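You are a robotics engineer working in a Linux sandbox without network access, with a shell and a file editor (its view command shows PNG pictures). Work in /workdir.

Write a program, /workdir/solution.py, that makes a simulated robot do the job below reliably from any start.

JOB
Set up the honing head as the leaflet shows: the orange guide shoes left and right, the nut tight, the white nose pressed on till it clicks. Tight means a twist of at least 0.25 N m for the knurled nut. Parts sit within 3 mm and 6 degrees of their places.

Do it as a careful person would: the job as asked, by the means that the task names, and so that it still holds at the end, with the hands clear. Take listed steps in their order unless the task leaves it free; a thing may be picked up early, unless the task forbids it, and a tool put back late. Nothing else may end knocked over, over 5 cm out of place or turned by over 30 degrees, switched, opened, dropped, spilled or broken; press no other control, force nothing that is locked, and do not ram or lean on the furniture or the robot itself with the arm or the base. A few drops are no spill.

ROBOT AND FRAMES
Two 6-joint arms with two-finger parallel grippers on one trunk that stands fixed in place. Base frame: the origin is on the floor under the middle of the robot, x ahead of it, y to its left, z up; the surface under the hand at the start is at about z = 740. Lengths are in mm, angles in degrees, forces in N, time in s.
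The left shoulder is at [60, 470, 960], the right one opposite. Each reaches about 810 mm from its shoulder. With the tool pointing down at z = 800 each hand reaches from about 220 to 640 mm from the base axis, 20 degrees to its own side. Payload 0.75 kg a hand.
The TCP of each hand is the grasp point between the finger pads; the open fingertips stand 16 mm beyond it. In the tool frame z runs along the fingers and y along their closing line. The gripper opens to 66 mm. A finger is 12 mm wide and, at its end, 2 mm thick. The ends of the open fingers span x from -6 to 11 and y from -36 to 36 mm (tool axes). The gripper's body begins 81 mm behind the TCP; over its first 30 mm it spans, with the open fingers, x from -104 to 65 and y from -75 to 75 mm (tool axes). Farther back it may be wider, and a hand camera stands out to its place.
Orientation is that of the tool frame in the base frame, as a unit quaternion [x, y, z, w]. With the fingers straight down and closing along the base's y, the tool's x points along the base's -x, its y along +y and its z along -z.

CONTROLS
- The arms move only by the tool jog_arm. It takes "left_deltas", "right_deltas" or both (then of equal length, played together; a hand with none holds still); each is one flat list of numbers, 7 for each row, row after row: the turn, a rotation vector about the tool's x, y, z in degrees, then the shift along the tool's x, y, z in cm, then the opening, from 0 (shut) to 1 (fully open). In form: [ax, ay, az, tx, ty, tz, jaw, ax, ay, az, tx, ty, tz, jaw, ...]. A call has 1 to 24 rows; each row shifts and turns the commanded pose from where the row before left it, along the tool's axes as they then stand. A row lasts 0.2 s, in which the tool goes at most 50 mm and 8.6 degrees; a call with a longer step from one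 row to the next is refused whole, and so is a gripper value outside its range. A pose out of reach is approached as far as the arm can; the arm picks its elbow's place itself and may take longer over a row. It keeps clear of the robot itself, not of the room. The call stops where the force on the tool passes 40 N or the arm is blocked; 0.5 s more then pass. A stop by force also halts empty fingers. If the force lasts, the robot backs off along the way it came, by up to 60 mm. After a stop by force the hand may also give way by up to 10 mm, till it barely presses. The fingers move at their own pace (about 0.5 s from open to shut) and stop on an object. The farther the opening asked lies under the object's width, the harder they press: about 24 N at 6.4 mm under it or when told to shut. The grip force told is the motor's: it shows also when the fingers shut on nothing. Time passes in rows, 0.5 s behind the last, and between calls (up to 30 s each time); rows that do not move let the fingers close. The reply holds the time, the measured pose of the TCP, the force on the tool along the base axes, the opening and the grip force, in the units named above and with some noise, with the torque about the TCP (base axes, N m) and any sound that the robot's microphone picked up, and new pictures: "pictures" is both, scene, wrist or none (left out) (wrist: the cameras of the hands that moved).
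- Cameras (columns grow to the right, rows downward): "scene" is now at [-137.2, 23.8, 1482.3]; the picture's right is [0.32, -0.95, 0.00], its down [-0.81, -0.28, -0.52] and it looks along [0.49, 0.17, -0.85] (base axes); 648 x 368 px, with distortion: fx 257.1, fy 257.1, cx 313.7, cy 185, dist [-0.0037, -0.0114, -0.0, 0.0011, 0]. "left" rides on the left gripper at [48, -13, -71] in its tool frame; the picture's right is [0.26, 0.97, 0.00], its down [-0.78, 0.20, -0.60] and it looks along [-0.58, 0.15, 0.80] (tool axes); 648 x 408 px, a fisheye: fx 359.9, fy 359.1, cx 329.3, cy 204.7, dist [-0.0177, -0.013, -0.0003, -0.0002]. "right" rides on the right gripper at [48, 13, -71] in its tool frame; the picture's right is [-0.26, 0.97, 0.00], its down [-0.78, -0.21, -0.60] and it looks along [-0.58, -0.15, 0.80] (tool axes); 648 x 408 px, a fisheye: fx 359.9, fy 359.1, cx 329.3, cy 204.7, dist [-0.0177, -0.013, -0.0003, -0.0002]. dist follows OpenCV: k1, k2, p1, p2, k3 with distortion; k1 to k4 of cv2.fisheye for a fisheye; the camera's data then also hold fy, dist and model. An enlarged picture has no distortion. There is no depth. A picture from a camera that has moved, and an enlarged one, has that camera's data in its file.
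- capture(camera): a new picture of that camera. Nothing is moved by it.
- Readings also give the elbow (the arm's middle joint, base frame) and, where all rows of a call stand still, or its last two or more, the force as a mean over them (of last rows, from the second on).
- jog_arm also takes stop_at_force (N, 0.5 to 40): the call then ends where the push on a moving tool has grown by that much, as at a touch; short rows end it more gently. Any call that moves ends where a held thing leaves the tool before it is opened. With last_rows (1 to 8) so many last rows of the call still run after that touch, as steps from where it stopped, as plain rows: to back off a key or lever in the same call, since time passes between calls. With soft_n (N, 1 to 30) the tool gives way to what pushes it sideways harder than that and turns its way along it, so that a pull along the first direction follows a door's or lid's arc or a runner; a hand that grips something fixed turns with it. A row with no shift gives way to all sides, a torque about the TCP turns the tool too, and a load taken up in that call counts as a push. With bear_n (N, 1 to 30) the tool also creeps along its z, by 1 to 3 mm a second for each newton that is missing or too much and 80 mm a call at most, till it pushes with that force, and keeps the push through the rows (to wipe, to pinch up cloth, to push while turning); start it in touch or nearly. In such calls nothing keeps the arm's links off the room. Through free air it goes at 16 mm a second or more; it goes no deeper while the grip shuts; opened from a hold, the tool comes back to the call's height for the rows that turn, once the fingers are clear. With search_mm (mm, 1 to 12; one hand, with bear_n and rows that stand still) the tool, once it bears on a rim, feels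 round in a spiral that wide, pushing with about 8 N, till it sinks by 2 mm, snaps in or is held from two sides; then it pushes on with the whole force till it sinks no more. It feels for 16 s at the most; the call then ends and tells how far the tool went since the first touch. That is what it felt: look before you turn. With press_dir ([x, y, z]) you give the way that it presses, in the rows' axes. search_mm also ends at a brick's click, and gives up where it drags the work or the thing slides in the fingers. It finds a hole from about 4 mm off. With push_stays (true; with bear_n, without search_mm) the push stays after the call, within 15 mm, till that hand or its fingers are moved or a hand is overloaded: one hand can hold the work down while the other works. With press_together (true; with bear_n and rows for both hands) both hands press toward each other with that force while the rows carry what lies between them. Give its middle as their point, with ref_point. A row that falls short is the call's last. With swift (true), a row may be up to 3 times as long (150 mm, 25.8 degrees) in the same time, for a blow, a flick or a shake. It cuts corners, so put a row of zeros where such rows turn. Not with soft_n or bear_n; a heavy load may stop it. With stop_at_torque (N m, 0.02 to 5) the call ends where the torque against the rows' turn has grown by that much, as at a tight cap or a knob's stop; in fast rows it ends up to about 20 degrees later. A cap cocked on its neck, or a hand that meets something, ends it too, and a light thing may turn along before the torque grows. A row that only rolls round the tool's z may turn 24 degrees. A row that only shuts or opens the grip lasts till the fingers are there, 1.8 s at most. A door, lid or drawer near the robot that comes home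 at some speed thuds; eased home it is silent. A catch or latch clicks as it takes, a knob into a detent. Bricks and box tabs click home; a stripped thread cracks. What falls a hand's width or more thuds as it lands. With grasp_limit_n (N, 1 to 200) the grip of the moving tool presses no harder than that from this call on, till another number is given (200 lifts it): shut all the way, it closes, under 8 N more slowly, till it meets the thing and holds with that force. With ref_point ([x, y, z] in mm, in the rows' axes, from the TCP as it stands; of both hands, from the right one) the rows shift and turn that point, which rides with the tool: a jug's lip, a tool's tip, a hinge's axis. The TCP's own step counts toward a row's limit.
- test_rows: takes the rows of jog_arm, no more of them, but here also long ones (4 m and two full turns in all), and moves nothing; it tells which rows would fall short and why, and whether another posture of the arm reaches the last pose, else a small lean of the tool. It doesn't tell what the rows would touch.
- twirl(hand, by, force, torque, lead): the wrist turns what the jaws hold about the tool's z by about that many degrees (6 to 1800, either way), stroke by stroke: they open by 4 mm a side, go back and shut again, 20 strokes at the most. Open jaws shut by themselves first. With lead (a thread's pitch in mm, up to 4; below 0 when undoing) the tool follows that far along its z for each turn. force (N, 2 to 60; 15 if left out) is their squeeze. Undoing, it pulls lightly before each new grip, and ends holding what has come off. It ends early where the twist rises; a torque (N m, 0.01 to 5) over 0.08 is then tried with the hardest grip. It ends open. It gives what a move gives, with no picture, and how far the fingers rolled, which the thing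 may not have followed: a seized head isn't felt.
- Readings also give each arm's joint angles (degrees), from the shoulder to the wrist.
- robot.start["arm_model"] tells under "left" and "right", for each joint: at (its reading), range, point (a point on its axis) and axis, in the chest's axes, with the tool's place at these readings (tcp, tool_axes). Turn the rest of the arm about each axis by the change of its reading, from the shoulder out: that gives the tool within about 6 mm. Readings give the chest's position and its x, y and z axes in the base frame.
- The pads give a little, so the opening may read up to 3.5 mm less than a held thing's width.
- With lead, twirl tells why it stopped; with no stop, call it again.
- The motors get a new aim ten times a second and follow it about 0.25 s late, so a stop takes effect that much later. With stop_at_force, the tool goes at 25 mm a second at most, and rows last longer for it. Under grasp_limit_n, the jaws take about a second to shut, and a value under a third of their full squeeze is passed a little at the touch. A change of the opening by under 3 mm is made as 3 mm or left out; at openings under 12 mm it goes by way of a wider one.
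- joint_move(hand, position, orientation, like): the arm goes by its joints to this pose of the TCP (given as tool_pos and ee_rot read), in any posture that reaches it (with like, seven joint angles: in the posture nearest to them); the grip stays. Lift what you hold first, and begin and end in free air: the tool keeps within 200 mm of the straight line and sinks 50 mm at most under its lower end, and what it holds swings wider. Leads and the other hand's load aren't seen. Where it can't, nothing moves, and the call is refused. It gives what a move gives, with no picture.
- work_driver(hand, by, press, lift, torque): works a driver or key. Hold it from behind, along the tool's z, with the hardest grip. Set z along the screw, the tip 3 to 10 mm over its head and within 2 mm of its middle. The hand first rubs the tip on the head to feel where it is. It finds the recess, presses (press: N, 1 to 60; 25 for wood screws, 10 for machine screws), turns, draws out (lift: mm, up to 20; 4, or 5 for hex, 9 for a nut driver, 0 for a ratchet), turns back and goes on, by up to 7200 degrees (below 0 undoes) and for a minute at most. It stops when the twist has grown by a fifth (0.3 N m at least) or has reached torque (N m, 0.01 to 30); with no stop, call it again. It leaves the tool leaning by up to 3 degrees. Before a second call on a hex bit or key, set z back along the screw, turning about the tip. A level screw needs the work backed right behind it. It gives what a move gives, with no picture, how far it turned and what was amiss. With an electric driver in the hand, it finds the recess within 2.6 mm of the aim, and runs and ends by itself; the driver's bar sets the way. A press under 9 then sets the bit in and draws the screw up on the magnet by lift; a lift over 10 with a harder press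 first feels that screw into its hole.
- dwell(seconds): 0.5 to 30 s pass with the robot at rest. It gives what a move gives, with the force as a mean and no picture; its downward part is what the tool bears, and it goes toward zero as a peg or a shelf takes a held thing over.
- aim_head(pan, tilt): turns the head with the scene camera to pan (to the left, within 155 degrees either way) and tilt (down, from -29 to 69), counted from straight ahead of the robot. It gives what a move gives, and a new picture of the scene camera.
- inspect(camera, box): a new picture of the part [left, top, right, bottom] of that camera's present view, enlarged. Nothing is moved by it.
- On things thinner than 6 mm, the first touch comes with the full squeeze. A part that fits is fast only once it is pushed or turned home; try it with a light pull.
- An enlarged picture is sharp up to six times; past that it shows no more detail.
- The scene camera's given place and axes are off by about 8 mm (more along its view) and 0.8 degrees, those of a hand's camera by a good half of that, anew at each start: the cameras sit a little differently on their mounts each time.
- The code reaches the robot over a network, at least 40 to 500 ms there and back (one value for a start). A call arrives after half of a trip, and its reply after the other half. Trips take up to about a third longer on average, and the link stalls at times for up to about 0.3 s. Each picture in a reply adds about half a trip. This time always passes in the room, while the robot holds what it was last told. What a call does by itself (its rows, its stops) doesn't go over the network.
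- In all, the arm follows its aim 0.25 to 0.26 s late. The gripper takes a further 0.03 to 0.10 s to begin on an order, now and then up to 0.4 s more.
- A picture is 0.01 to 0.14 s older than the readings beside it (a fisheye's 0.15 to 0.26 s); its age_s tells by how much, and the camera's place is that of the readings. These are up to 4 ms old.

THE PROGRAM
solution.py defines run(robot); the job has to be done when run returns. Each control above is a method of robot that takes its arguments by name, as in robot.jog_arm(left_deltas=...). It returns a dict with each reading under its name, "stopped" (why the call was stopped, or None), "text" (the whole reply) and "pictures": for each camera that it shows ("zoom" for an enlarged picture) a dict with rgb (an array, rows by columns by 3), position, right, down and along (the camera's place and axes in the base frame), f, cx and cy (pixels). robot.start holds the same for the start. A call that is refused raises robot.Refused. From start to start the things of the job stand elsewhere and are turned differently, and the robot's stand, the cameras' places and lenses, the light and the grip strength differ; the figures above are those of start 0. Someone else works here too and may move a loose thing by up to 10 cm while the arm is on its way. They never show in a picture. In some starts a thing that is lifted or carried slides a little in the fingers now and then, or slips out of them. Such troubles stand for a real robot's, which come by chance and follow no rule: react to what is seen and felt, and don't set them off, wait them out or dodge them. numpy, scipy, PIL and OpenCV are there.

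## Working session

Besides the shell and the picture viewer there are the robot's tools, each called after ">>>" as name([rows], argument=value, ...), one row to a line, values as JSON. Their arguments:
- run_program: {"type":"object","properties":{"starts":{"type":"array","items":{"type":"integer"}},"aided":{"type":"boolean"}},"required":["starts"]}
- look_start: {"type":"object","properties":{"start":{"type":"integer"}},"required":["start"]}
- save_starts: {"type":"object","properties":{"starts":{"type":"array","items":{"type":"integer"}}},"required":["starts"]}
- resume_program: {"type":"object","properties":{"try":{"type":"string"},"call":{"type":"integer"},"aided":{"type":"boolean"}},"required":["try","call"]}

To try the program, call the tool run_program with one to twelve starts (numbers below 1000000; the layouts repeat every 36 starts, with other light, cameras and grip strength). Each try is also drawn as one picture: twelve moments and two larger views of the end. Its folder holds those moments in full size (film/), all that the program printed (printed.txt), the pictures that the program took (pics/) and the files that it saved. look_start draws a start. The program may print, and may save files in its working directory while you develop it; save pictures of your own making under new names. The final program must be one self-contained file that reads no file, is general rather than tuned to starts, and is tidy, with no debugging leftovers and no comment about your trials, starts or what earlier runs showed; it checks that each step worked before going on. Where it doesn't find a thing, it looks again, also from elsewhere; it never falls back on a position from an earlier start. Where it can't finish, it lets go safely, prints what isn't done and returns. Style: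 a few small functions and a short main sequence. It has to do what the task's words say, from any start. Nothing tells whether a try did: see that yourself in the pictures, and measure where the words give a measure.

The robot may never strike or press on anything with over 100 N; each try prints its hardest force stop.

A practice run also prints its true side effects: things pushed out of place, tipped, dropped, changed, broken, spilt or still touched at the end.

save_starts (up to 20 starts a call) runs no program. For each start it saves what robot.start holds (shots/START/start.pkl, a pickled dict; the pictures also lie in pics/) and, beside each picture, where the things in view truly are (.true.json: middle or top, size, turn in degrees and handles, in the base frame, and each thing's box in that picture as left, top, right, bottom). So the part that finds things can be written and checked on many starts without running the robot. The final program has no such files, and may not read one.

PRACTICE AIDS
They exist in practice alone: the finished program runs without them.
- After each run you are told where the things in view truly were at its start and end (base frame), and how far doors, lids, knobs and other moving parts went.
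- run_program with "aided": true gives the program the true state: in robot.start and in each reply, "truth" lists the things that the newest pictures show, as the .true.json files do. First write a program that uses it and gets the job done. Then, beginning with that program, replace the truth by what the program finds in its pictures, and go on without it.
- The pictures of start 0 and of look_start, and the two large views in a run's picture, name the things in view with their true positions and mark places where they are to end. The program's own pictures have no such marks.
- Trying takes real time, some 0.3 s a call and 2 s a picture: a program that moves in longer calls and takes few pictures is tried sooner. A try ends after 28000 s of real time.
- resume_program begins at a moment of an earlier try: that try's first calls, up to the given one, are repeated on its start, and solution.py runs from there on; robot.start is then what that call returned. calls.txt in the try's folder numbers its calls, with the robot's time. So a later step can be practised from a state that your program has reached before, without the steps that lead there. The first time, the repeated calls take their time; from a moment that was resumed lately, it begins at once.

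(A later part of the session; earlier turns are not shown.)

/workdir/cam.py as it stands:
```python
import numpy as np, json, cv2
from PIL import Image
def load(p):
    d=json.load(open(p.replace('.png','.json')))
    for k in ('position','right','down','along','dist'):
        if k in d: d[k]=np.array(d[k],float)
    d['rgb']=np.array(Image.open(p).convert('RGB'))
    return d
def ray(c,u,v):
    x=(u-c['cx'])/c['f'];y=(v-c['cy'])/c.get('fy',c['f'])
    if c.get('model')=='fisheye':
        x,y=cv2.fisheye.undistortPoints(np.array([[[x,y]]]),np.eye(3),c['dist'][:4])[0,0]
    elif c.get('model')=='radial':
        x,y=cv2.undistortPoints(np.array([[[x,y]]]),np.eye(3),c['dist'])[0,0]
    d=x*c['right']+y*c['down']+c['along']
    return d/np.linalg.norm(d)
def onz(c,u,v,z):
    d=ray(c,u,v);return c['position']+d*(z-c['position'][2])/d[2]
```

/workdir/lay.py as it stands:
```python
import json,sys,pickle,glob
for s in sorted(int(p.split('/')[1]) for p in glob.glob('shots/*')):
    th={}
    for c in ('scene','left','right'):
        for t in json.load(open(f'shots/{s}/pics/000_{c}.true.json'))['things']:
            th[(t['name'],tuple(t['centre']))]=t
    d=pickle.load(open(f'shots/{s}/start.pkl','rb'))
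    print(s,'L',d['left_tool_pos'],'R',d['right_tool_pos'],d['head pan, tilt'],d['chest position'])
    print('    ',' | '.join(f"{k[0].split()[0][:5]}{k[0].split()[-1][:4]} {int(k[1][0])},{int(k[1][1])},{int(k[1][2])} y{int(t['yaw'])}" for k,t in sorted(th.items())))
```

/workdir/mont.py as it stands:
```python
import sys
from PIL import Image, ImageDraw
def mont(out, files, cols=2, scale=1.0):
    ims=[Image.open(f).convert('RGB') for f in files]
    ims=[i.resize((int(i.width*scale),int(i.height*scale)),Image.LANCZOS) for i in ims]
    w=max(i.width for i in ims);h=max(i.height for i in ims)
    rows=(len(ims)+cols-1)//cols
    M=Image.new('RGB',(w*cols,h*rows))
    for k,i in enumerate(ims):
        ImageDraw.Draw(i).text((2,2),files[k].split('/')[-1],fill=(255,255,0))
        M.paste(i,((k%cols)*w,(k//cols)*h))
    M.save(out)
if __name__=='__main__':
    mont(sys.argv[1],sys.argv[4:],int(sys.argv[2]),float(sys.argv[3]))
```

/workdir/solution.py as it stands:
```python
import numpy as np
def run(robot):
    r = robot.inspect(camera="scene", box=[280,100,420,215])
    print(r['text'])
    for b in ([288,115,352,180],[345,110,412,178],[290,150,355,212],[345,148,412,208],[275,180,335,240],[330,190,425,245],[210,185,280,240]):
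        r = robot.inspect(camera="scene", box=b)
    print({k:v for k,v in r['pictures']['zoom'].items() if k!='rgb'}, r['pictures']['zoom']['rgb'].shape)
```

```bash
cd /workdir
cat > base.py <<'E'
import numpy as np
from scipy.spatial.transform import Rotation as Rot

def rot(v): return Rot.from_rotvec(v).as_matrix()
def rotvec(R): return Rot.from_matrix(R).as_rotvec()
def pose(R, p):
    T = np.eye(4); T[:3,:3]=R; T[:3,3]=p; return T
def aim(az, tilt, roll=0):
    a,t=np.radians([az,tilt])
    z=np.array([np.sin(t)*np.cos(a),np.sin(t)*np.sin(a),-np.cos(t)])
    y=np.array([-np.sin(a),np.cos(a),0])
    return np.c_[np.cross(y,z),y,z]@rot([0,0,np.radians(roll)])
class Arm:
    def __init__(s, robot, side):
        s.robot=robot; s.side=side; s.jaw=1.0
        s.note(robot.start); s.cmd=s.T.copy()
    def note(s,r):
        s.r=r
        s.T=pose(Rot.from_quat(r[s.side+'_ee_rot']).as_matrix(), r[s.side+'_tool_pos'])
    def rows(s,T,step=40,turn=7,jaw=None):
        A=s.cmd; dv=rotvec(A[:3,:3].T@T[:3,:3]); dp=T[:3,3]-A[:3,3]
        n=int(max(1,np.ceil(np.linalg.norm(dp)/step),np.ceil(np.degrees(np.linalg.norm(dv))/turn)))
        return [[*np.degrees(dv/n),*((A[:3,:3]@rot(dv*i/n)).T@dp/n/10),s.jaw] for i in range(n)]
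    def go(s,T,step=40,turn=7,hold=0,**kw):
        rows=s.rows(T,step,turn)+[[0]*6+[s.jaw]]*hold
        for i in range(0,len(rows),24):
            r=s.robot.jog_arm(**{s.side+'_deltas':[float(x) for row in rows[i:i+24] for x in row]},**kw)
            s.note(r)
            if r['stopped']: print('STOP',r['stopped'])
        s.cmd=T.copy()
        return r
    def show(s,tag=''):
        r=s.r;d=s.side
        print(tag,d,'t',r['t'],'err',np.round(s.T[:3,3]-s.cmd[:3,3],1),np.round(np.degrees(rotvec(s.T[:3,:3]@s.cmd[:3,:3].T)),1),'q',r[d+'_joint angles'],'F',r[d+'_wrist_force'],'w',r[d+'_grip_width'])
E
cat > e1.py <<'E'
def run(robot):
    L=Arm(robot,'left');R=Arm(robot,'right')
    T=pose(aim(-40,35),[500,95,920])
    r=L.go(T);L.show('arrive');print(r['text'])
    for i in range(3):
        L.go(T);L.show('zero')
    for d in ([1,0,0],[1,0,0],[1,0,0],[1,0,0],[-1,0,0],[-1,0,0],[-1,0,0],[-1,0,0],[0,0,1],[0,0,1],[0,0,1],[0,0,1],[0,0,-1],[0,0,-1],[0,0,-1],[0,0,-1],[0,3,0],[0,3,0],[0,-3,0],[0,-3,0]):
        T=T.copy();T[:3,3]+=d
        L.go(T);L.show(str(d)+str(L.T[:3,3]))
    for az,t in ((-40,10),(-40,15),(-40,20),(-40,25),(-90,35),(-90,45),(10,35),(20,60)):
        r=robot.test_rows(left_deltas=[float(x) for row in L.rows(pose(aim(az,t),[550,50,900]),1000,90) for x in row]);print(az,t,r['text'])
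    L.go(pose(aim(-40,25),[520,75,880]),pictures='both');L.show()
    r=robot.inspect(camera='left',box=[200,50,524,254]);print(r['text'],{k:v for k,v in r['pictures']['zoom'].items() if k!='rgb'})
    R.go(pose(aim(0,20),[540,-178,830]),pictures='wrist');R.show()
    r=robot.inspect(camera='right',box=[200,50,524,254])
    R.go(pose(aim(20,45),[500,0,880]),pictures='both');R.show()
E
cat base.py e1.py > solution.py
```

```text
(no output)
```

>>> run_program(starts=[3])

```text
start 3: the program ran to its end; ended at 26 s after 37 calls; force stops 0; side effects: none; picture: runs/004_start3/film.png
truly, at the start (base frame, mm): lower keeper ring middle [546.0, 192.0, 745.0], turned -122.0 degrees; honing stone middle [580.0, -88.0, 774.0], turned 180.0 degrees; honing stone middle [580.0, -133.0, 774.0], turned 180.0 degrees; honing stone middle [580.0, -178.0, 774.0], turned 180.0 degrees; honing stone middle [580.0, -223.0, 774.0], turned 180.0 degrees; guide shoe middle [580.0, -268.0, 774.0], turned 180.0 degrees; guide shoe middle [580.0, -313.0, 774.0], turned 180.0 degrees; return spring middle [620.0, 262.0, 767.0], turned -90.0 degrees; feed cone middle [620.0, 218.0, 775.0], turned -90.0 degrees; upper keeper ring middle [423.0, 218.0, 745.0], turned -77.0 degrees; knurled nut middle [418.0, 13.0, 746.0], turned -89.0 degrees; pilot nose middle [420.0, -183.0, 753.0], turned -93.0 degrees
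truly, at the end (base frame, mm): lower keeper ring middle [546.0, 192.0, 745.0], turned -122.0 degrees; honing stone middle [580.0, -88.0, 774.0], turned 180.0 degrees; honing stone middle [580.0, -133.0, 774.0], turned 180.0 degrees; honing stone middle [580.0, -178.0, 774.0], turned 180.0 degrees; honing stone middle [580.0, -223.0, 774.0], turned 180.0 degrees; guide shoe middle [580.0, -268.0, 774.0], turned 180.0 degrees; guide shoe middle [580.0, -313.0, 774.0], turned 180.0 degrees; return spring middle [620.0, 262.0, 767.0], turned -90.0 degrees; feed cone middle [620.0, 218.0, 775.0], turned -90.0 degrees; upper keeper ring middle [423.0, 218.0, 745.0], turned -77.0 degrees; knurled nut middle [418.0, 13.0, 746.0], turned -89.0 degrees; pilot nose middle [420.0, -183.0, 753.0], turned -93.0 degrees; leaflet middle [763.0, -141.0, 873.0], turned -82.0 degrees
-0.2, 33.1, 0.6] F [0.6, 0.3, -0.4] w 66.0
[0, 0, -1][499.4  95.4 919.5] left t 14.7 err [-0.6  0.4 -3.5] [ 0.4  0.7 -0.1] q [40.5, 26.8, 0.0, 86.0, -0.2, 33.1, 0.6] F [-1.5, 1.5, -0.6] w 66.0
[0, 0, -1][499.6  95.3 919.8] left t 15.5 err [-0.4  0.3 -2.2] [0.3 0.7 0. ] q [40.5, 26.8, 0.0, 86.0, -0.2, 33.0, 0.6] F [1.5, -0.2, 0.3] w 66.0
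[0, 0, -1][500.3  94.7 920.3] left t 16.3 err [ 0.3 -0.3 -0.7] [0.1 0.4 0. ] q [40.5, 26.8, 0.0, 86.0, -0.2, 32.6, 0.6] F [2.6, -2.3, 1.0] w 66.0
[0, 0, -1][500.4  94.6 920.4] left t 17.1 err [ 0.4 -0.4  0.4] [0.1 0.3 0. ] q [40.5, 26.8, 0.0, 86.0, -0.2, 32.6, 0.6] F [3.4, -2.0, 1.7] w 66.0
[0, 3, 0][499.1  95.2 918. ] left t 17.9 err [-0.9 -2.8 -2. ] [ 0.1  0.6 -0. ] q [40.5, 26.8, 0.0, 86.4, 0.0, 32.4, 0.6] F [5.1, -5.4, 0.6] w 66.0
[0, 3, 0][498.5  99.1 913.4] left t 18.6 err [-1.5 -1.9 -6.6] [0.3 1.  0. ] q [40.2, 26.8, 0.0, 87.1, 0.3, 32.1, 0.0] F [6.1, -6.7, -0.7] w 66.0
[0, -3, 0][498.5  99.5 913.2] left t 19.4 err [-1.5  1.5 -6.8] [ 0.5  0.9 -0.1] q [40.2, 26.8, 0.0, 87.2, 0.2, 32.1, 0.0] F [1.2, 0.1, -0.9] w 66.0
[0, -3, 0][499.1  99.3 914.1] left t 20.2 err [-0.9  4.3 -5.9] [0.4 0.9 0.2] q [40.2, 26.8, 0.0, 87.0, 0.1, 32.1, 0.3] F [-2.7, 2.1, -1.7] w 66.0
-40 10 left hand would fall short: row 1 (row 1: the arm is stretched; short by 12.0 mm and 4.0 degrees; no clear posture reaches the last pose from here; it does with the tool turned by [2.0, -30.0, 4.0] degrees about the base axes)
-40 15 left hand would fall short: row 1 (row 1: the arm is stretched; short by 5.0 mm and 1.0 degrees; no clear posture reaches the last pose from here; it does with the tool turned by [-10.0, -11.0, 0.0] degrees about the base axes)
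-40 20 every row is in reach
-40 25 every row is in reach
-90 35 every row is in reach
-90 45 every row is in reach
10 35 every row is in reach
20 60 every row is in reach
 left t 21.8 err [0.  4.3 0.9] [0.  0.2 0.2] q [40.4, 38.8, 0.0, 69.5, -0.2, 46.8, 0.7] F [-7.9, 6.8, 0.3] w 66.0
1.69 times; it has an f, cx and cy of its own {'position': array([455.8, 115.7, 925.8]), 'right': array([ 0.4404,  0.8913, -0.1085]), 'down': array([ 0.4812, -0.1321,  0.8666]), 'along': array([ 0.758 , -0.4338, -0.487 ]), 'f': 608.9, 'cx': 246.8, 'cy': 436.3, 'age_s': 0.21}
 right t 24.2 err [-0.8  1.   2. ] [ 0.2  0.9 -0.3] q [35.3, 39.8, 0.0, 76.2, -14.4, 49.2, 43.5] F [-7.2, -5.0, 1.7] w 66.0
 right t 25.9 err [  6.3 -11.2  -2.6] [-0.8  0.9 -1.3] q [52.8, 42.4, 0.0, 71.2, -42.3, 35.7, 62.2] F [-6.3, -11.9, 1.2] w 66.0
```

```bash
cd /workdir; head -42 runs/004_start3/printed.txt | cut -c1-220; ls runs/004_start3/pics/*.png; python3 mont.py v/a.png 2 1 $(ls runs/004_start3/pics/*.png | tail -n +4)
```

```text
arrive left t 2.2 err [ 0.  -1.9  6. ] [-0.1  0.1  0.1] q [40.7, 26.4, 0.0, 85.6, -0.5, 33.0, 1.1] F [0.7, -0.9, 2.2] w 66.0
t: 2.2
left_tool_pos: [500.0, 93.1, 926.0]
left_ee_rot: [0.325, 0.897, -0.104, 0.282]
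left_wrist_force: [0.7, -0.9, 2.2]
left_moment: [0.02, 0.06, 0.04]
left_grip_width: 66.0
left_grasp_force: 0.1
left_joint angles: [40.7, 26.4, 0.0, 85.6, -0.5, 33.0, 1.1]
left_elbow: [202.0, 348.0, 1202.0]
right_tool_pos: [319.7, -150.9, 1034.9]
right_ee_rot: [-0.003, 1.0, -0.008, -0.006]
right_wrist_force: [0.3, 0.5, 1.2]
right_moment: [-0.1, 0.05, -0.03]
right_grip_width: 66.0
right_grasp_force: 0.0
right_joint angles: [50.9, 11.0, 0.0, 80.6, 0.0, 89.5, 50.5]
right_elbow: [133.1, -380.0, 1243.1]
left joints allow a turn about the tool's z of: [170.0, -170.0]
chest position: [0.1, 0.1, 959.9]
chest axes: [[1.0, 0.0, 0.0], [0.0, 1.0, 0.0], [0.0, 0.0, 1.0]]
head pan, tilt: [10.8, 37.1]
zero left t 3.0 err [ 0.2 -2.4  6. ] [-0.2  0.2  0.1] q [40.7, 26.5, 0.0, 85.6, -0.3, 32.8, 1.0] F [0.6, 0.0, 3.3] w 66.0
zero left t 3.7 err [ 0.2 -2.3  5.8] [-0.2  0.2  0.1] q [40.7, 26.5, 0.0, 85.6, -0.3, 32.8, 1.0] F [-0.7, -0.2, 3.2] w 66.0
zero left t 4.5 err [ 0.1 -2.3  5.6] [-0.2  0.2  0.1] q [40.7, 26.5, 0.0, 85.6, -0.3, 32.8, 1.0] F [-0.5, 0.3, 1.6] w 66.0
[1, 0, 0][500.1  92.8 925.4] left t 5.3 err [-0.9 -2.2  5.4] [-0.3  0.2  0. ] q [40.6, 26.5, 0.0, 85.7, -0.2, 32.8, 0.8] F [-1.1, -0.4, 1.6] w 66.0
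[1, 0, 0][500.2  92.4 924.4] left t 6.1 err [-1.8 -2.6  4.4] [-0.3  0.2 -0.1] q [40.6, 26.6, 0.0, 85.7, -0.1, 32.8, 0.7] F [-3.0, 0.3, 1.8] w 66.0
[1, 0, 0][500.2  93.1 923. ] left t 6.9 err [-2.8 -1.9  3. ] [-0.1  0.4 -0.1] q [40.6, 26.7, 0.0, 85.7, 0.0, 32.8, 0.6] F [-4.1, 0.7, 1.5] w 66.0
[1, 0, 0][500.3  93.1 922. ] left t 7.7 err [-3.7 -1.9  2. ] [-0.1  0.4 -0.1] q [40.6, 26.8, 0.0, 85.6, 0.0, 32.8, 0.6] F [-6.3, 3.3, -0.2] w 66.0
[-1, 0, 0][500.7  93.5 922. ] left t 8.4 err [-2.3 -1.5  2. ] [-0.1  0.4 -0.1] q [40.5, 26.8, 0.0, 85.6, 0.0, 32.8, 0.5] F [-3.1, 0.1, 0.8] w 66.0
[-1, 0, 0][500.7  93.5 921.9] left t 9.2 err [-1.3 -1.5  1.9] [-0.1  0.4 -0.1] q [40.5, 26.8, 0.0, 85.6, 0.0, 32.8, 0.5] F [-2.1, 1.8, 1.8] w 66.0
[-1, 0, 0][501.1  93.6 922.2] left t 10.0 err [ 0.1 -1.4  2.2] [-0.1  0.4 -0.2] q [40.5, 26.8, 0.0, 85.6, 0.0, 32.8, 0.5] F [-0.5, -0.1, 1.8] w 66.0
[-1, 0, 0][500.5  94.4 920.8] left t 10.8 err [ 0.5 -0.6  0.8] [-0.   0.2 -0.1] q [40.5, 26.8, 0.0, 85.9, -0.1, 32.6, 0.5] F [4.0, -2.8, 1.4] w 66.0
[0, 0, 1][500.5  94.6 920.5] left t 11.6 err [ 0.5 -0.4 -0.5] [0.1 0.3 0. ] q [40.5, 26.8, 0.0, 85.9, -0.2, 32.5, 0.5] F [3.1, -2.3, 1.1] w 66.0
[0, 0, 1][500.4  94.7 920.4] left t 12.4 err [ 0.4 -0.3 -1.6] [0.1 0.3 0. ] q [40.5, 26.8, 0.0, 86.0, -0.2, 32.5, 0.5] F [2.7, -3.0, -0.2] w 66.0
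[0, 0, 1][499.9  95.  919.9] left t 13.2 err [-0.1  0.  -3.1] [0.3 0.6 0. ] q [40.5, 26.8, 0.0, 86.0, -0.2, 32.8, 0.6] F [1.1, -1.1, -0.6] w 66.0
[0, 0, 1][499.4  95.4 919.5] left t 13.9 err [-0.6  0.4 -4.5] [ 0.4  0.7 -0.1] q [40.5, 26.8, 0.0, 86.0, -0.2, 33.1, 0.6] F [0.6, 0.3, -0.4] w 66.0
[0, 0, -1][499.4  95.4 919.5] left t 14.7 err [-0.6  0.4 -3.5] [ 0.4  0.7 -0.1] q [40.5, 26.8, 0.0, 86.0, -0.2, 33.1, 0.6] F [-1.5, 1.5, -0.6] w 66.0
[0, 0, -1][499.6  95.3 919.8] left t 15.5 err [-0.4  0.3 -2.2] [0.3 0.7 0. ] q [40.5, 26.8, 0.0, 86.0, -0.2, 33.0, 0.6] F [1.5, -0.2, 0.3] w 66.0
[0, 0, -1][500.3  94.7 920.3] left t 16.3 err [ 0.3 -0.3 -0.7] [0.1 0.4 0. ] q [40.5, 26.8, 0.0, 86.0, -0.2, 32.6, 0.6] F [2.6, -2.3, 1.0] w 66.0
[0, 0, -1][500.4  94.6 920.4] left t 17.1 err [ 0.4 -0.4  0.4] [0.1 0.3 0. ] q [40.5, 26.8, 0.0, 86.0, -0.2, 32.6, 0.6] F [3.4, -2.0, 1.7] w 66.0
[0, 3, 0][499.1  95.2 918. ] left t 17.9 err [-0.9 -2.8 -2. ] [ 0.1  0.6 -0. ] q [40.5, 26.8, 0.0, 86.4, 0.0, 32.4, 0.6] F [5.1, -5.4, 0.6] w 66.0
runs/004_start3/pics/000_left.png
runs/004_start3/pics/000_right.png
runs/004_start3/pics/000_scene.png
runs/004_start3/pics/036_left.png
runs/004_start3/pics/036_scene.png
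runs/004_start3/pics/037_zoom.png
runs/004_start3/pics/038_right.png
runs/004_start3/pics/039_zoom.png
runs/004_start3/pics/040_right.png
runs/004_start3/pics/040_scene.png
```

View /workdir/v/a.png

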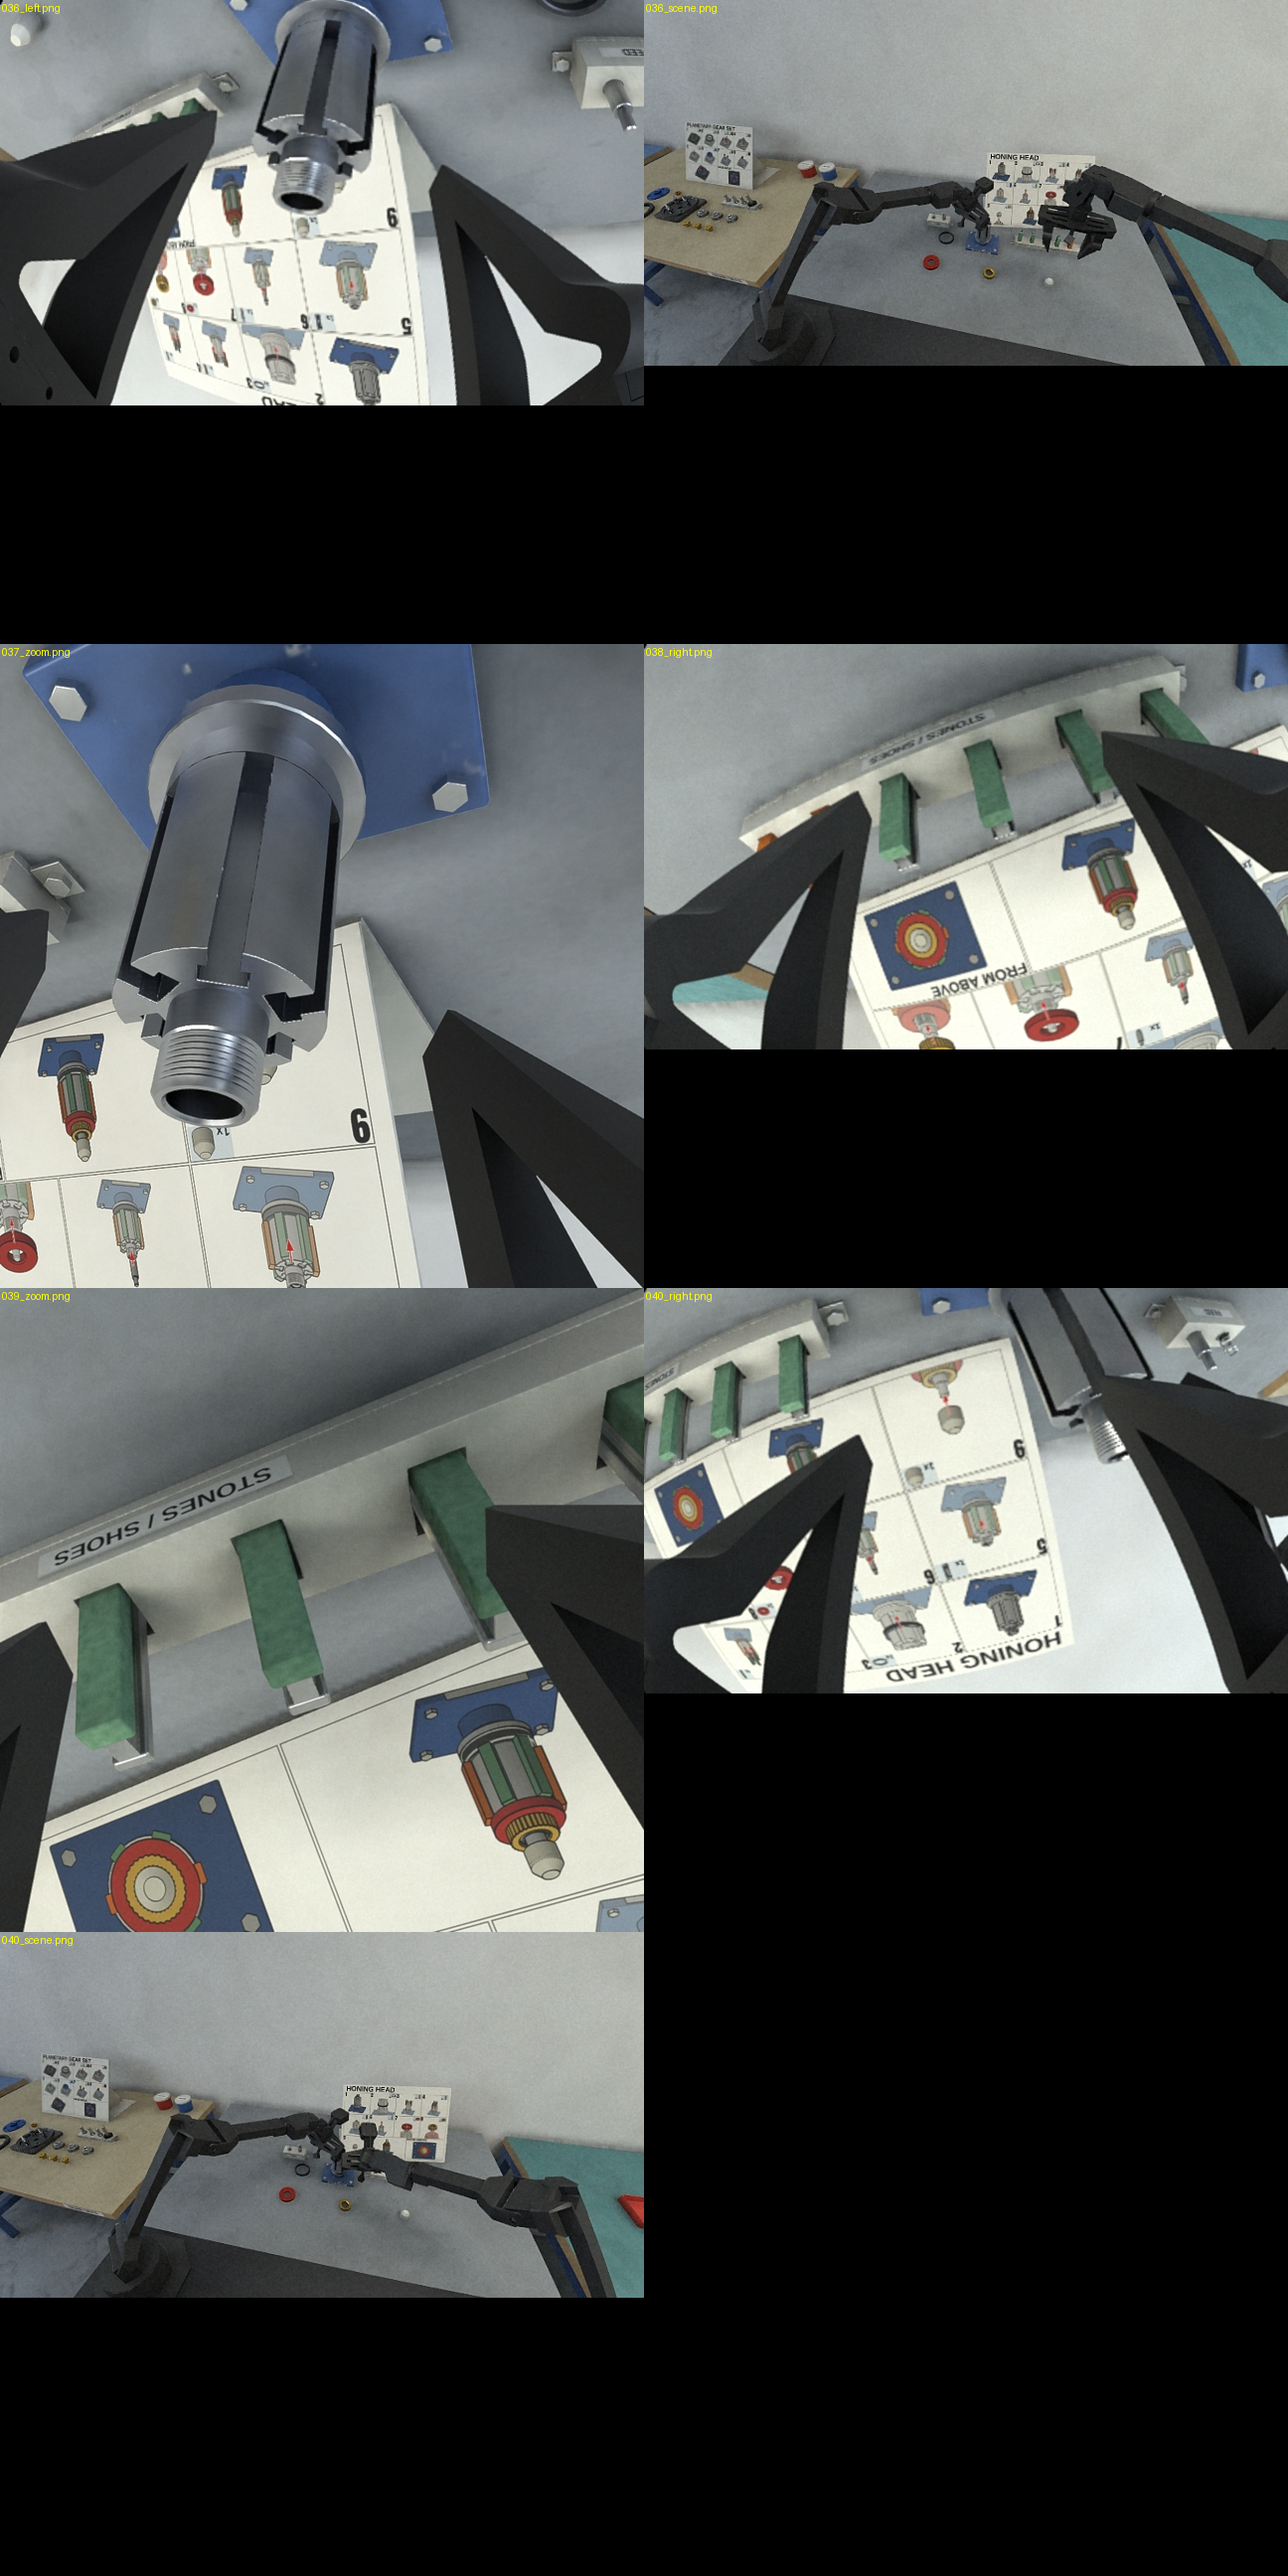

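```bash
cd /workdir; cat > kin.py <<'E'
import numpy as np
from scipy.spatial.transform import Rotation as Rot
JOINTS=[0,1,3,4,5,6]
def rot(v): return Rot.from_rotvec(v).as_matrix()
def rotvec(R): return Rot.from_matrix(R).as_rotvec()
def pose(R, p):
    T = np.eye(4); T[:3,:3]=R; T[:3,3]=p; return T
def ortho(M):
    u,_,v=np.linalg.svd(M); return u@v
class Kin:
    def __init__(s,start,side):
        m=start['arm_model'][side]
        s.base=np.array([0,0,960.])
        s.at=np.array(m['at'])[JOINTS]; s.pts=np.array(m['point'])[JOINTS]+s.base
        s.ax=np.array(m['axis'])[JOINTS]; s.ax/=np.linalg.norm(s.ax,axis=1)[:,None]
        s.T0=pose(ortho(np.array(m['tool_axes']).T),np.array(m['tcp'])+s.base)
        s.range=np.array(m['range'])[JOINTS]
    def fk(s,q,jac=False):
        T=np.eye(4);A=[];P=[]
        for a,p,d in zip(s.ax,s.pts,np.radians(q-s.at)):
            A.append(T[:3,:3]@a);P.append(T[:3,:3]@p+T[:3,3])
            R=rot(a*d);T=T@pose(R,p-R@p)
        T=T@s.T0
        if not jac: return T
        A=np.array(A);P=np.array(P)
        return T,np.c_[np.cross(A,T[:3,3]-P),A].T*np.pi/180
    def ik(s,T,q):
        q=np.array(q,float)
        for i in range(60):
            F,J=s.fk(q,True)
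            e=np.r_[T[:3,3]-F[:3,3],200*rotvec(T[:3,:3]@F[:3,:3].T)]
            if np.linalg.norm(e)<1e-3: break
            J[3:]*=200
            d=np.linalg.solve(J.T@J+1e-3*np.eye(6),J.T@e)
            q=np.clip(q+d*min(1,15/np.abs(d).max()),s.range[:,0],s.range[:,1])
        return q,np.linalg.norm(e)
E
python3 -c "
from kin import *
from base import aim
import pickle,re
st=pickle.load(open('shots/3/start.pkl','rb'))
K=Kin(st,'left')
T=pose(aim(-40,35),[500,95,920])
ds=[[0,0,0]]*4+[[1,0,0]]*4+[[-1,0,0]]*4+[[0,0,1]]*4+[[0,0,-1]]*4+[[0,3,0]]*2+[[0,-3,0]]*2
ls=[l for l in open('runs/004_start3/printed.txt') if ' err ' in l]
np.set_printoptions(precision=2,suppress=True,linewidth=200)
for d,l in zip(ds,ls):
    T[:3,3]+=d
    q=np.array(eval(re.search(r'q (\[.*?\])',l)[1]))[JOINTS]
    e=np.array(re.search(r'err \[(.*?)\]',l)[1].split(),float)
    c,_=K.ik(T,q)
    print(d,c,q-c,K.fk(q)[:3,3]-T[:3,3]-e, re.search(r'F (\[.*?\])',l)[1])
"

```

```text
[0, 0, 0] [40.55 26.63 86.48 -0.6  31.94  0.92] [ 0.15 -0.23 -0.88  0.1   1.06  0.18] [-0.03 -0.27  0.23] [0.7, -0.9, 2.2]
[0, 0, 0] [40.55 26.63 86.48 -0.6  31.94  0.92] [ 0.15 -0.13 -0.88  0.3   0.86  0.08] [-0.09 -0.4  -0.38] [0.6, 0.0, 3.3]
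[0, 0, 0] [40.55 26.63 86.48 -0.6  31.94  0.92] [ 0.15 -0.13 -0.88  0.3   0.86  0.08] [-0.09 -0.5  -0.18] [-0.7, -0.2, 3.2]
[0, 0, 0] [40.55 26.63 86.48 -0.6  31.94  0.92] [ 0.15 -0.13 -0.88  0.3   0.86  0.08] [ 0.01 -0.5   0.02] [-0.5, 0.3, 1.6]
[1, 0, 0] [40.47 26.77 86.25 -0.51 32.03  0.78] [ 0.13 -0.27 -0.55  0.31  0.77  0.02] [ 0.18  0.34 -0.47] [-1.1, -0.4, 1.6]
[1, 0, 0] [40.39 26.9  86.02 -0.43 32.12  0.64] [ 0.21 -0.3  -0.32  0.33  0.68  0.06] [-0.09  0.64 -0.48] [-3.0, 0.3, 1.8]
[1, 0, 0] [40.31 27.04 85.79 -0.34 32.21  0.5 ] [ 0.29 -0.34 -0.09  0.34  0.59  0.1 ] [-0.26 -0.16 -0.09] [-4.1, 0.7, 1.5]
[1, 0, 0] [40.23 27.18 85.56 -0.25 32.31  0.36] [ 0.37 -0.38  0.04  0.25  0.49  0.24] [-0.05 -0.43  0.58] [-6.3, 3.3, -0.2]
[-1, 0, 0] [40.31 27.04 85.79 -0.34 32.21  0.5 ] [ 0.19 -0.24 -0.19  0.34  0.59 -0.  ] [ 0.21 -0.07  0.58] [-3.1, 0.1, 0.8]
[-1, 0, 0] [40.39 26.9  86.02 -0.43 32.12  0.64] [ 0.11 -0.1  -0.42  0.43  0.68 -0.14] [ 0.21 -0.07  0.68] [-2.1, 1.8, 1.8]
[-1, 0, 0] [40.47 26.77 86.25 -0.51 32.03  0.78] [ 0.03  0.03 -0.65  0.51  0.77 -0.28] [-0.19 -0.17  0.38] [-0.5, -0.1, 1.8]
[-1, 0, 0] [40.55 26.63 86.48 -0.6  31.94  0.92] [-0.05  0.17 -0.58  0.5   0.66 -0.42] [-0.14 -0.25  0.13] [4.0, -2.8, 1.4]
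[0, 0, 1] [40.55 26.56 86.4  -0.6  32.09  0.92] [-0.05  0.24 -0.5   0.4   0.41 -0.42] [ 0.2  -0.49  0.63] [3.1, -2.3, 1.1]
[0, 0, 1] [40.55 26.48 86.32 -0.6  32.25  0.92] [-0.05  0.32 -0.32  0.4   0.25 -0.42] [-0.07 -0.27  0.05] [2.7, -3.0, -0.2]
[0, 0, 1] [40.55 26.41 86.24 -0.59 32.41  0.91] [-0.05  0.39 -0.24  0.39  0.39 -0.31] [-0.23 -0.01 -0.05] [1.1, -1.1, -0.6]
[0, 0, 1] [40.55 26.33 86.15 -0.59 32.56  0.91] [-0.05  0.47 -0.15  0.39  0.54 -0.31] [-0.38  0.15 -0.23] [0.6, 0.3, -0.4]
[0, 0, -1] [40.55 26.41 86.24 -0.59 32.41  0.91] [-0.05  0.39 -0.24  0.39  0.69 -0.31] [-0.38  0.15 -0.23] [-1.5, 1.5, -0.6]
[0, 0, -1] [40.55 26.48 86.32 -0.6  32.25  0.92] [-0.05  0.32 -0.32  0.4   0.75 -0.32] [-0.36  0.07 -0.34] [1.5, -0.2, 0.3]
[0, 0, -1] [40.55 26.56 86.4  -0.6  32.09  0.92] [-0.05  0.24 -0.4   0.4   0.51 -0.32] [-0.19 -0.09 -0.05] [2.6, -2.3, 1.0]
[0, 0, -1] [40.55 26.63 86.48 -0.6  31.94  0.92] [-0.05  0.17 -0.48  0.4   0.66 -0.32] [-0.29  0.01 -0.15] [3.4, -2.0, 1.7]
[0, 3, 0] [40.27 26.29 87.06 -0.3  31.7   0.43] [ 0.23  0.51 -0.66  0.3   0.7   0.17] [-0.29  0.03 -0.07] [5.1, -5.4, 0.6]
[0, 3, 0] [39.98 25.95 87.63  0.01 31.47 -0.07] [ 0.22  0.85 -0.53  0.29  0.63  0.07] [-0.1  -0.3   0.38] [6.1, -6.7, -0.7]
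[0, -3, 0] [40.27 26.29 87.06 -0.3  31.7   0.43] [-0.07  0.51  0.14  0.5   0.4  -0.43] [-0.36 -0.23 -0.09] [1.2, 0.1, -0.9]
[0, -3, 0] [40.55 26.63 86.48 -0.6  31.94  0.92] [-0.35  0.17  0.52  0.7   0.16 -0.62] [-0.08 -0.54  0.36] [-2.7, 2.1, -1.7]
```

```bash
cd /workdir; cat > e2.py <<'E'
import json
CAM={'left':pose(ortho(np.array([[0.26,0.97,0],[-0.78,0.20,-0.60],[-0.58,0.15,0.80]]).T),[48,-13,-71]),
     'right':pose(ortho(np.array([[-0.26,0.97,0],[-0.78,-0.21,-0.60],[-0.58,-0.15,0.80]]).T),[48,13,-71])}
def view(A,target,dist,az,tilt,size,roll=0,up=0.25):
    R=aim(az,tilt,roll);C=CAM[A.side]
    d=np.array([0,-up,1.]);d/=np.linalg.norm(d)
    p=np.array(target)-R@(C[:3,3]+C[:3,:3]@d*dist)
    A.go(pose(R,p),hold=2);A.show('view')
    snap(A,target,size)
def snap(A,target,size):
    C=A.T@CAM[A.side];v=C[:3,:3].T@(np.array(target)-C[:3,3]);th=np.arctan2(np.hypot(*v[:2]),v[2])
    u=np.array([329,205])+360*th*v[:2]/np.hypot(*v[:2]);h=360*size/2/np.linalg.norm(v)
    b=[max(0,u[0]-h),max(0,u[1]-h),min(648,u[0]+h),min(408,u[1]+h)]
    A.robot.inspect(camera=A.side,box=[int(x) for x in b])
def run(robot):
    L=Arm(robot,'left');R=Arm(robot,'right')
    B=[550,50,810]
    view(L,B,260,-40,0,190)
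    view(L,B,220,-20,-12,170); snap(L,[550,50,850],80)
    view(L,B,200,-90,20,190); snap(L,[550,50,850],80)
    view(L,B,200,0,30,190); snap(L,[550,50,850],80)
    view(L,B,190,-40,50,170); snap(L,[550,50,850],80)
    view(L,[620,240,775],150,-20,40,110)
    view(L,[620,240,775],150,-20,5,110)
    view(L,[546,192,745],130,-20,0,90)
    view(L,[423,218,745],130,-20,15,90)
    view(L,[418,13,745],130,-20,15,70)
    L.go(pose(aim(-20,20),[450,250,950]))
    view(R,[420,-183,753],130,0,25,60)
    view(R,[580,-88,785],150,70,45,100)
    view(R,[580,-133,785],150,45,10,100)
    view(R,[580,-200,775],230,0,10,330)
    view(R,[580,-313,785],130,90,45,90)
    view(R,[580,-313,785],120,90,-15,80)
    # joint hysteresis
    K=Kin(robot.start,'left');log=[]
    T=pose(aim(-40,35),[500,95,920]);L.go(T)
    q0,_=K.ik(T,np.array(L.r['left_joint angles'])[JOINTS])
    seq=[0.15*i for i in list(range(0,14))+list(range(14,-14,-1))+list(range(-14,1))]+[0]*3+[1,2,3,2,1,0,-1,-2,-3,-2,-1,0,0,0]
    for a in seq:
        q=q0+a*np.array([1,-1,1,1,1,1]);L.go(K.fk(q))
        log.append(dict(c=list(q),r={k:v for k,v in L.r.items() if k.startswith('left') or k=='t'}))
    json.dump(log,open('hyst.json','w'))
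E
cat kin.py base.py e2.py > solution.py
```

```text
(no output)
```

>>> run_program(starts=[3])

```text
start 3: the program crashed; ended at 20 s after 24 calls; force stops 1, the hardest at 45 N; side effects: none; picture: runs/005_start3/film.png
truly, at the start (base frame, mm): lower keeper ring middle [546.0, 192.0, 745.0], turned -122.0 degrees; honing stone middle [580.0, -88.0, 774.0], turned 180.0 degrees; honing stone middle [580.0, -133.0, 774.0], turned 180.0 degrees; honing stone middle [580.0, -178.0, 774.0], turned 180.0 degrees; honing stone middle [580.0, -223.0, 774.0], turned 180.0 degrees; guide shoe middle [580.0, -268.0, 774.0], turned 180.0 degrees; guide shoe middle [580.0, -313.0, 774.0], turned 180.0 degrees; return spring middle [620.0, 262.0, 767.0], turned -90.0 degrees; feed cone middle [620.0, 218.0, 775.0], turned -90.0 degrees; upper keeper ring middle [423.0, 218.0, 745.0], turned -77.0 degrees; knurled nut middle [418.0, 13.0, 746.0], turned -89.0 degrees; pilot nose middle [420.0, -183.0, 753.0], turned -93.0 degrees
truly, at the end (base frame, mm): lower keeper ring middle [546.0, 192.0, 745.0], turned -122.0 degrees; honing stone middle [580.0, -88.0, 774.0], turned 180.0 degrees; honing stone middle [580.0, -133.0, 774.0], turned 180.0 degrees; honing stone middle [580.0, -178.0, 774.0], turned 180.0 degrees; honing stone middle [580.0, -223.0, 774.0], turned 180.0 degrees; guide shoe middle [580.0, -268.0, 774.0], turned 180.0 degrees; guide shoe middle [580.0, -313.0, 774.0], turned 180.0 degrees; return spring middle [620.0, 262.0, 767.0], turned -90.0 degrees; feed cone middle [620.0, 218.0, 775.0], turned -90.0 degrees; upper keeper ring middle [418.0, 218.0, 745.0], turned -75.0 degrees; knurled nut middle [418.0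, 13.0, 746.0], turned -89.0 degrees; pilot nose middle [420.0, -183.0, 753.0], turned -93.0 degrees
view left t 1.7 err [-41.4  10.5   4.9] [0.7 0.5 9. ] q [43.9, 54.2, 0.0, 17.2, -0.1, 109.6, 12.9] F [-4.8, 4.7, -1.9] w 66.0
view left t 2.7 err [-78.3  37.6  37.7] [ -4.7 -10.1 -10.9] q [43.9, 55.5, 0.0, 14.5, 0.1, 110.9, 12.9] F [-5.0, 3.7, 0.4] w 66.0
view left t 6.1 err [-52.8  32.7  27.7] [ -4.8  -9.8 -10.7] q [29.9, 27.0, 0.0, 79.5, 22.8, 57.9, -82.2] F [10.0, -6.6, 0.6] w 66.0
view left t 9.9 err [-63.1  51.5  26.2] [ -4.7 -10.7 -10.5] q [57.2, 18.0, 0.0, 103.1, -48.2, 36.2, 81.8] F [-3.9, 4.9, -1.3] w 66.0
view left t 12.1 err [-51.4  25.7  35.9] [-4.4 -6.5 -2.4] q [43.6, 15.2, 0.0, 125.3, -175.0, 18.2, 175.1] F [0.8, -2.5, 2.6] w 66.0
view left t 14.3 err [-43.7  18.3  32. ] [-2.3 -6.6 -2.7] q [22.9, 21.7, 0.0, 117.4, -176.3, 6.1, 176.2] F [-6.3, 1.7, 1.5] w 66.0
view left t 15.2 err [-77.   30.4  12.1] [-15.  -39.2  -2.6] q [22.9, 21.7, 0.0, 117.4, -176.3, 6.1, 176.2] F [-6.1, 1.5, 1.7] w 66.0
view left t 16.9 err [-42.5  21.2  -1.1] [-14.8 -39.2  -2.2] q [32.9, 31.2, 0.0, 113.2, -127.1, 9.3, 135.2] F [-5.3, 3.7, 3.4] w 66.0
view left t 18.5 err [ 56.3   1.  -29.6] [-16.1 -44.8  -0.1] q [37.8, 40.9, 0.0, 127.1, -159.3, 51.2, 175.0] F [15.7, -3.1, 25.0] w 66.0
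STOP stopped in row 3 (left hand): the force on the tool passed its limit at 45 N (the readings are from after the stop); the commanded pose is now the measured one
view left t 19.7 err [ 61.1 199.6 -29.7] [-13.8 -44.9   2.3] q [40.5, 40.9, 0.0, 125.4, -151.7, 49.6, 171.3] F [0.6, -2.8, 0.6] w 66.0
Traceback (most recent call last):
  File "solution.py", line 97, in run
    view(L,[418,13,745],130,-20,15,70)
    ~~~~^^^^^^^^^^^^^^^^^^^^^^^^^^^^^^
  File "solution.py", line 79, in view
    snap(A,target,size)
    ~~~~^^^^^^^^^^^^^^^
  File "solution.py", line 84, in snap
    A.robot.inspect(camera=A.side,box=[int(x) for x in b])
    ~~~~~~~~~~~~~~~^^^^^^^^^^^^^^^^^^^^^^^^^^^^^^^^^^^^^^^
Refused: -51 is not a number from 0 to 648
```

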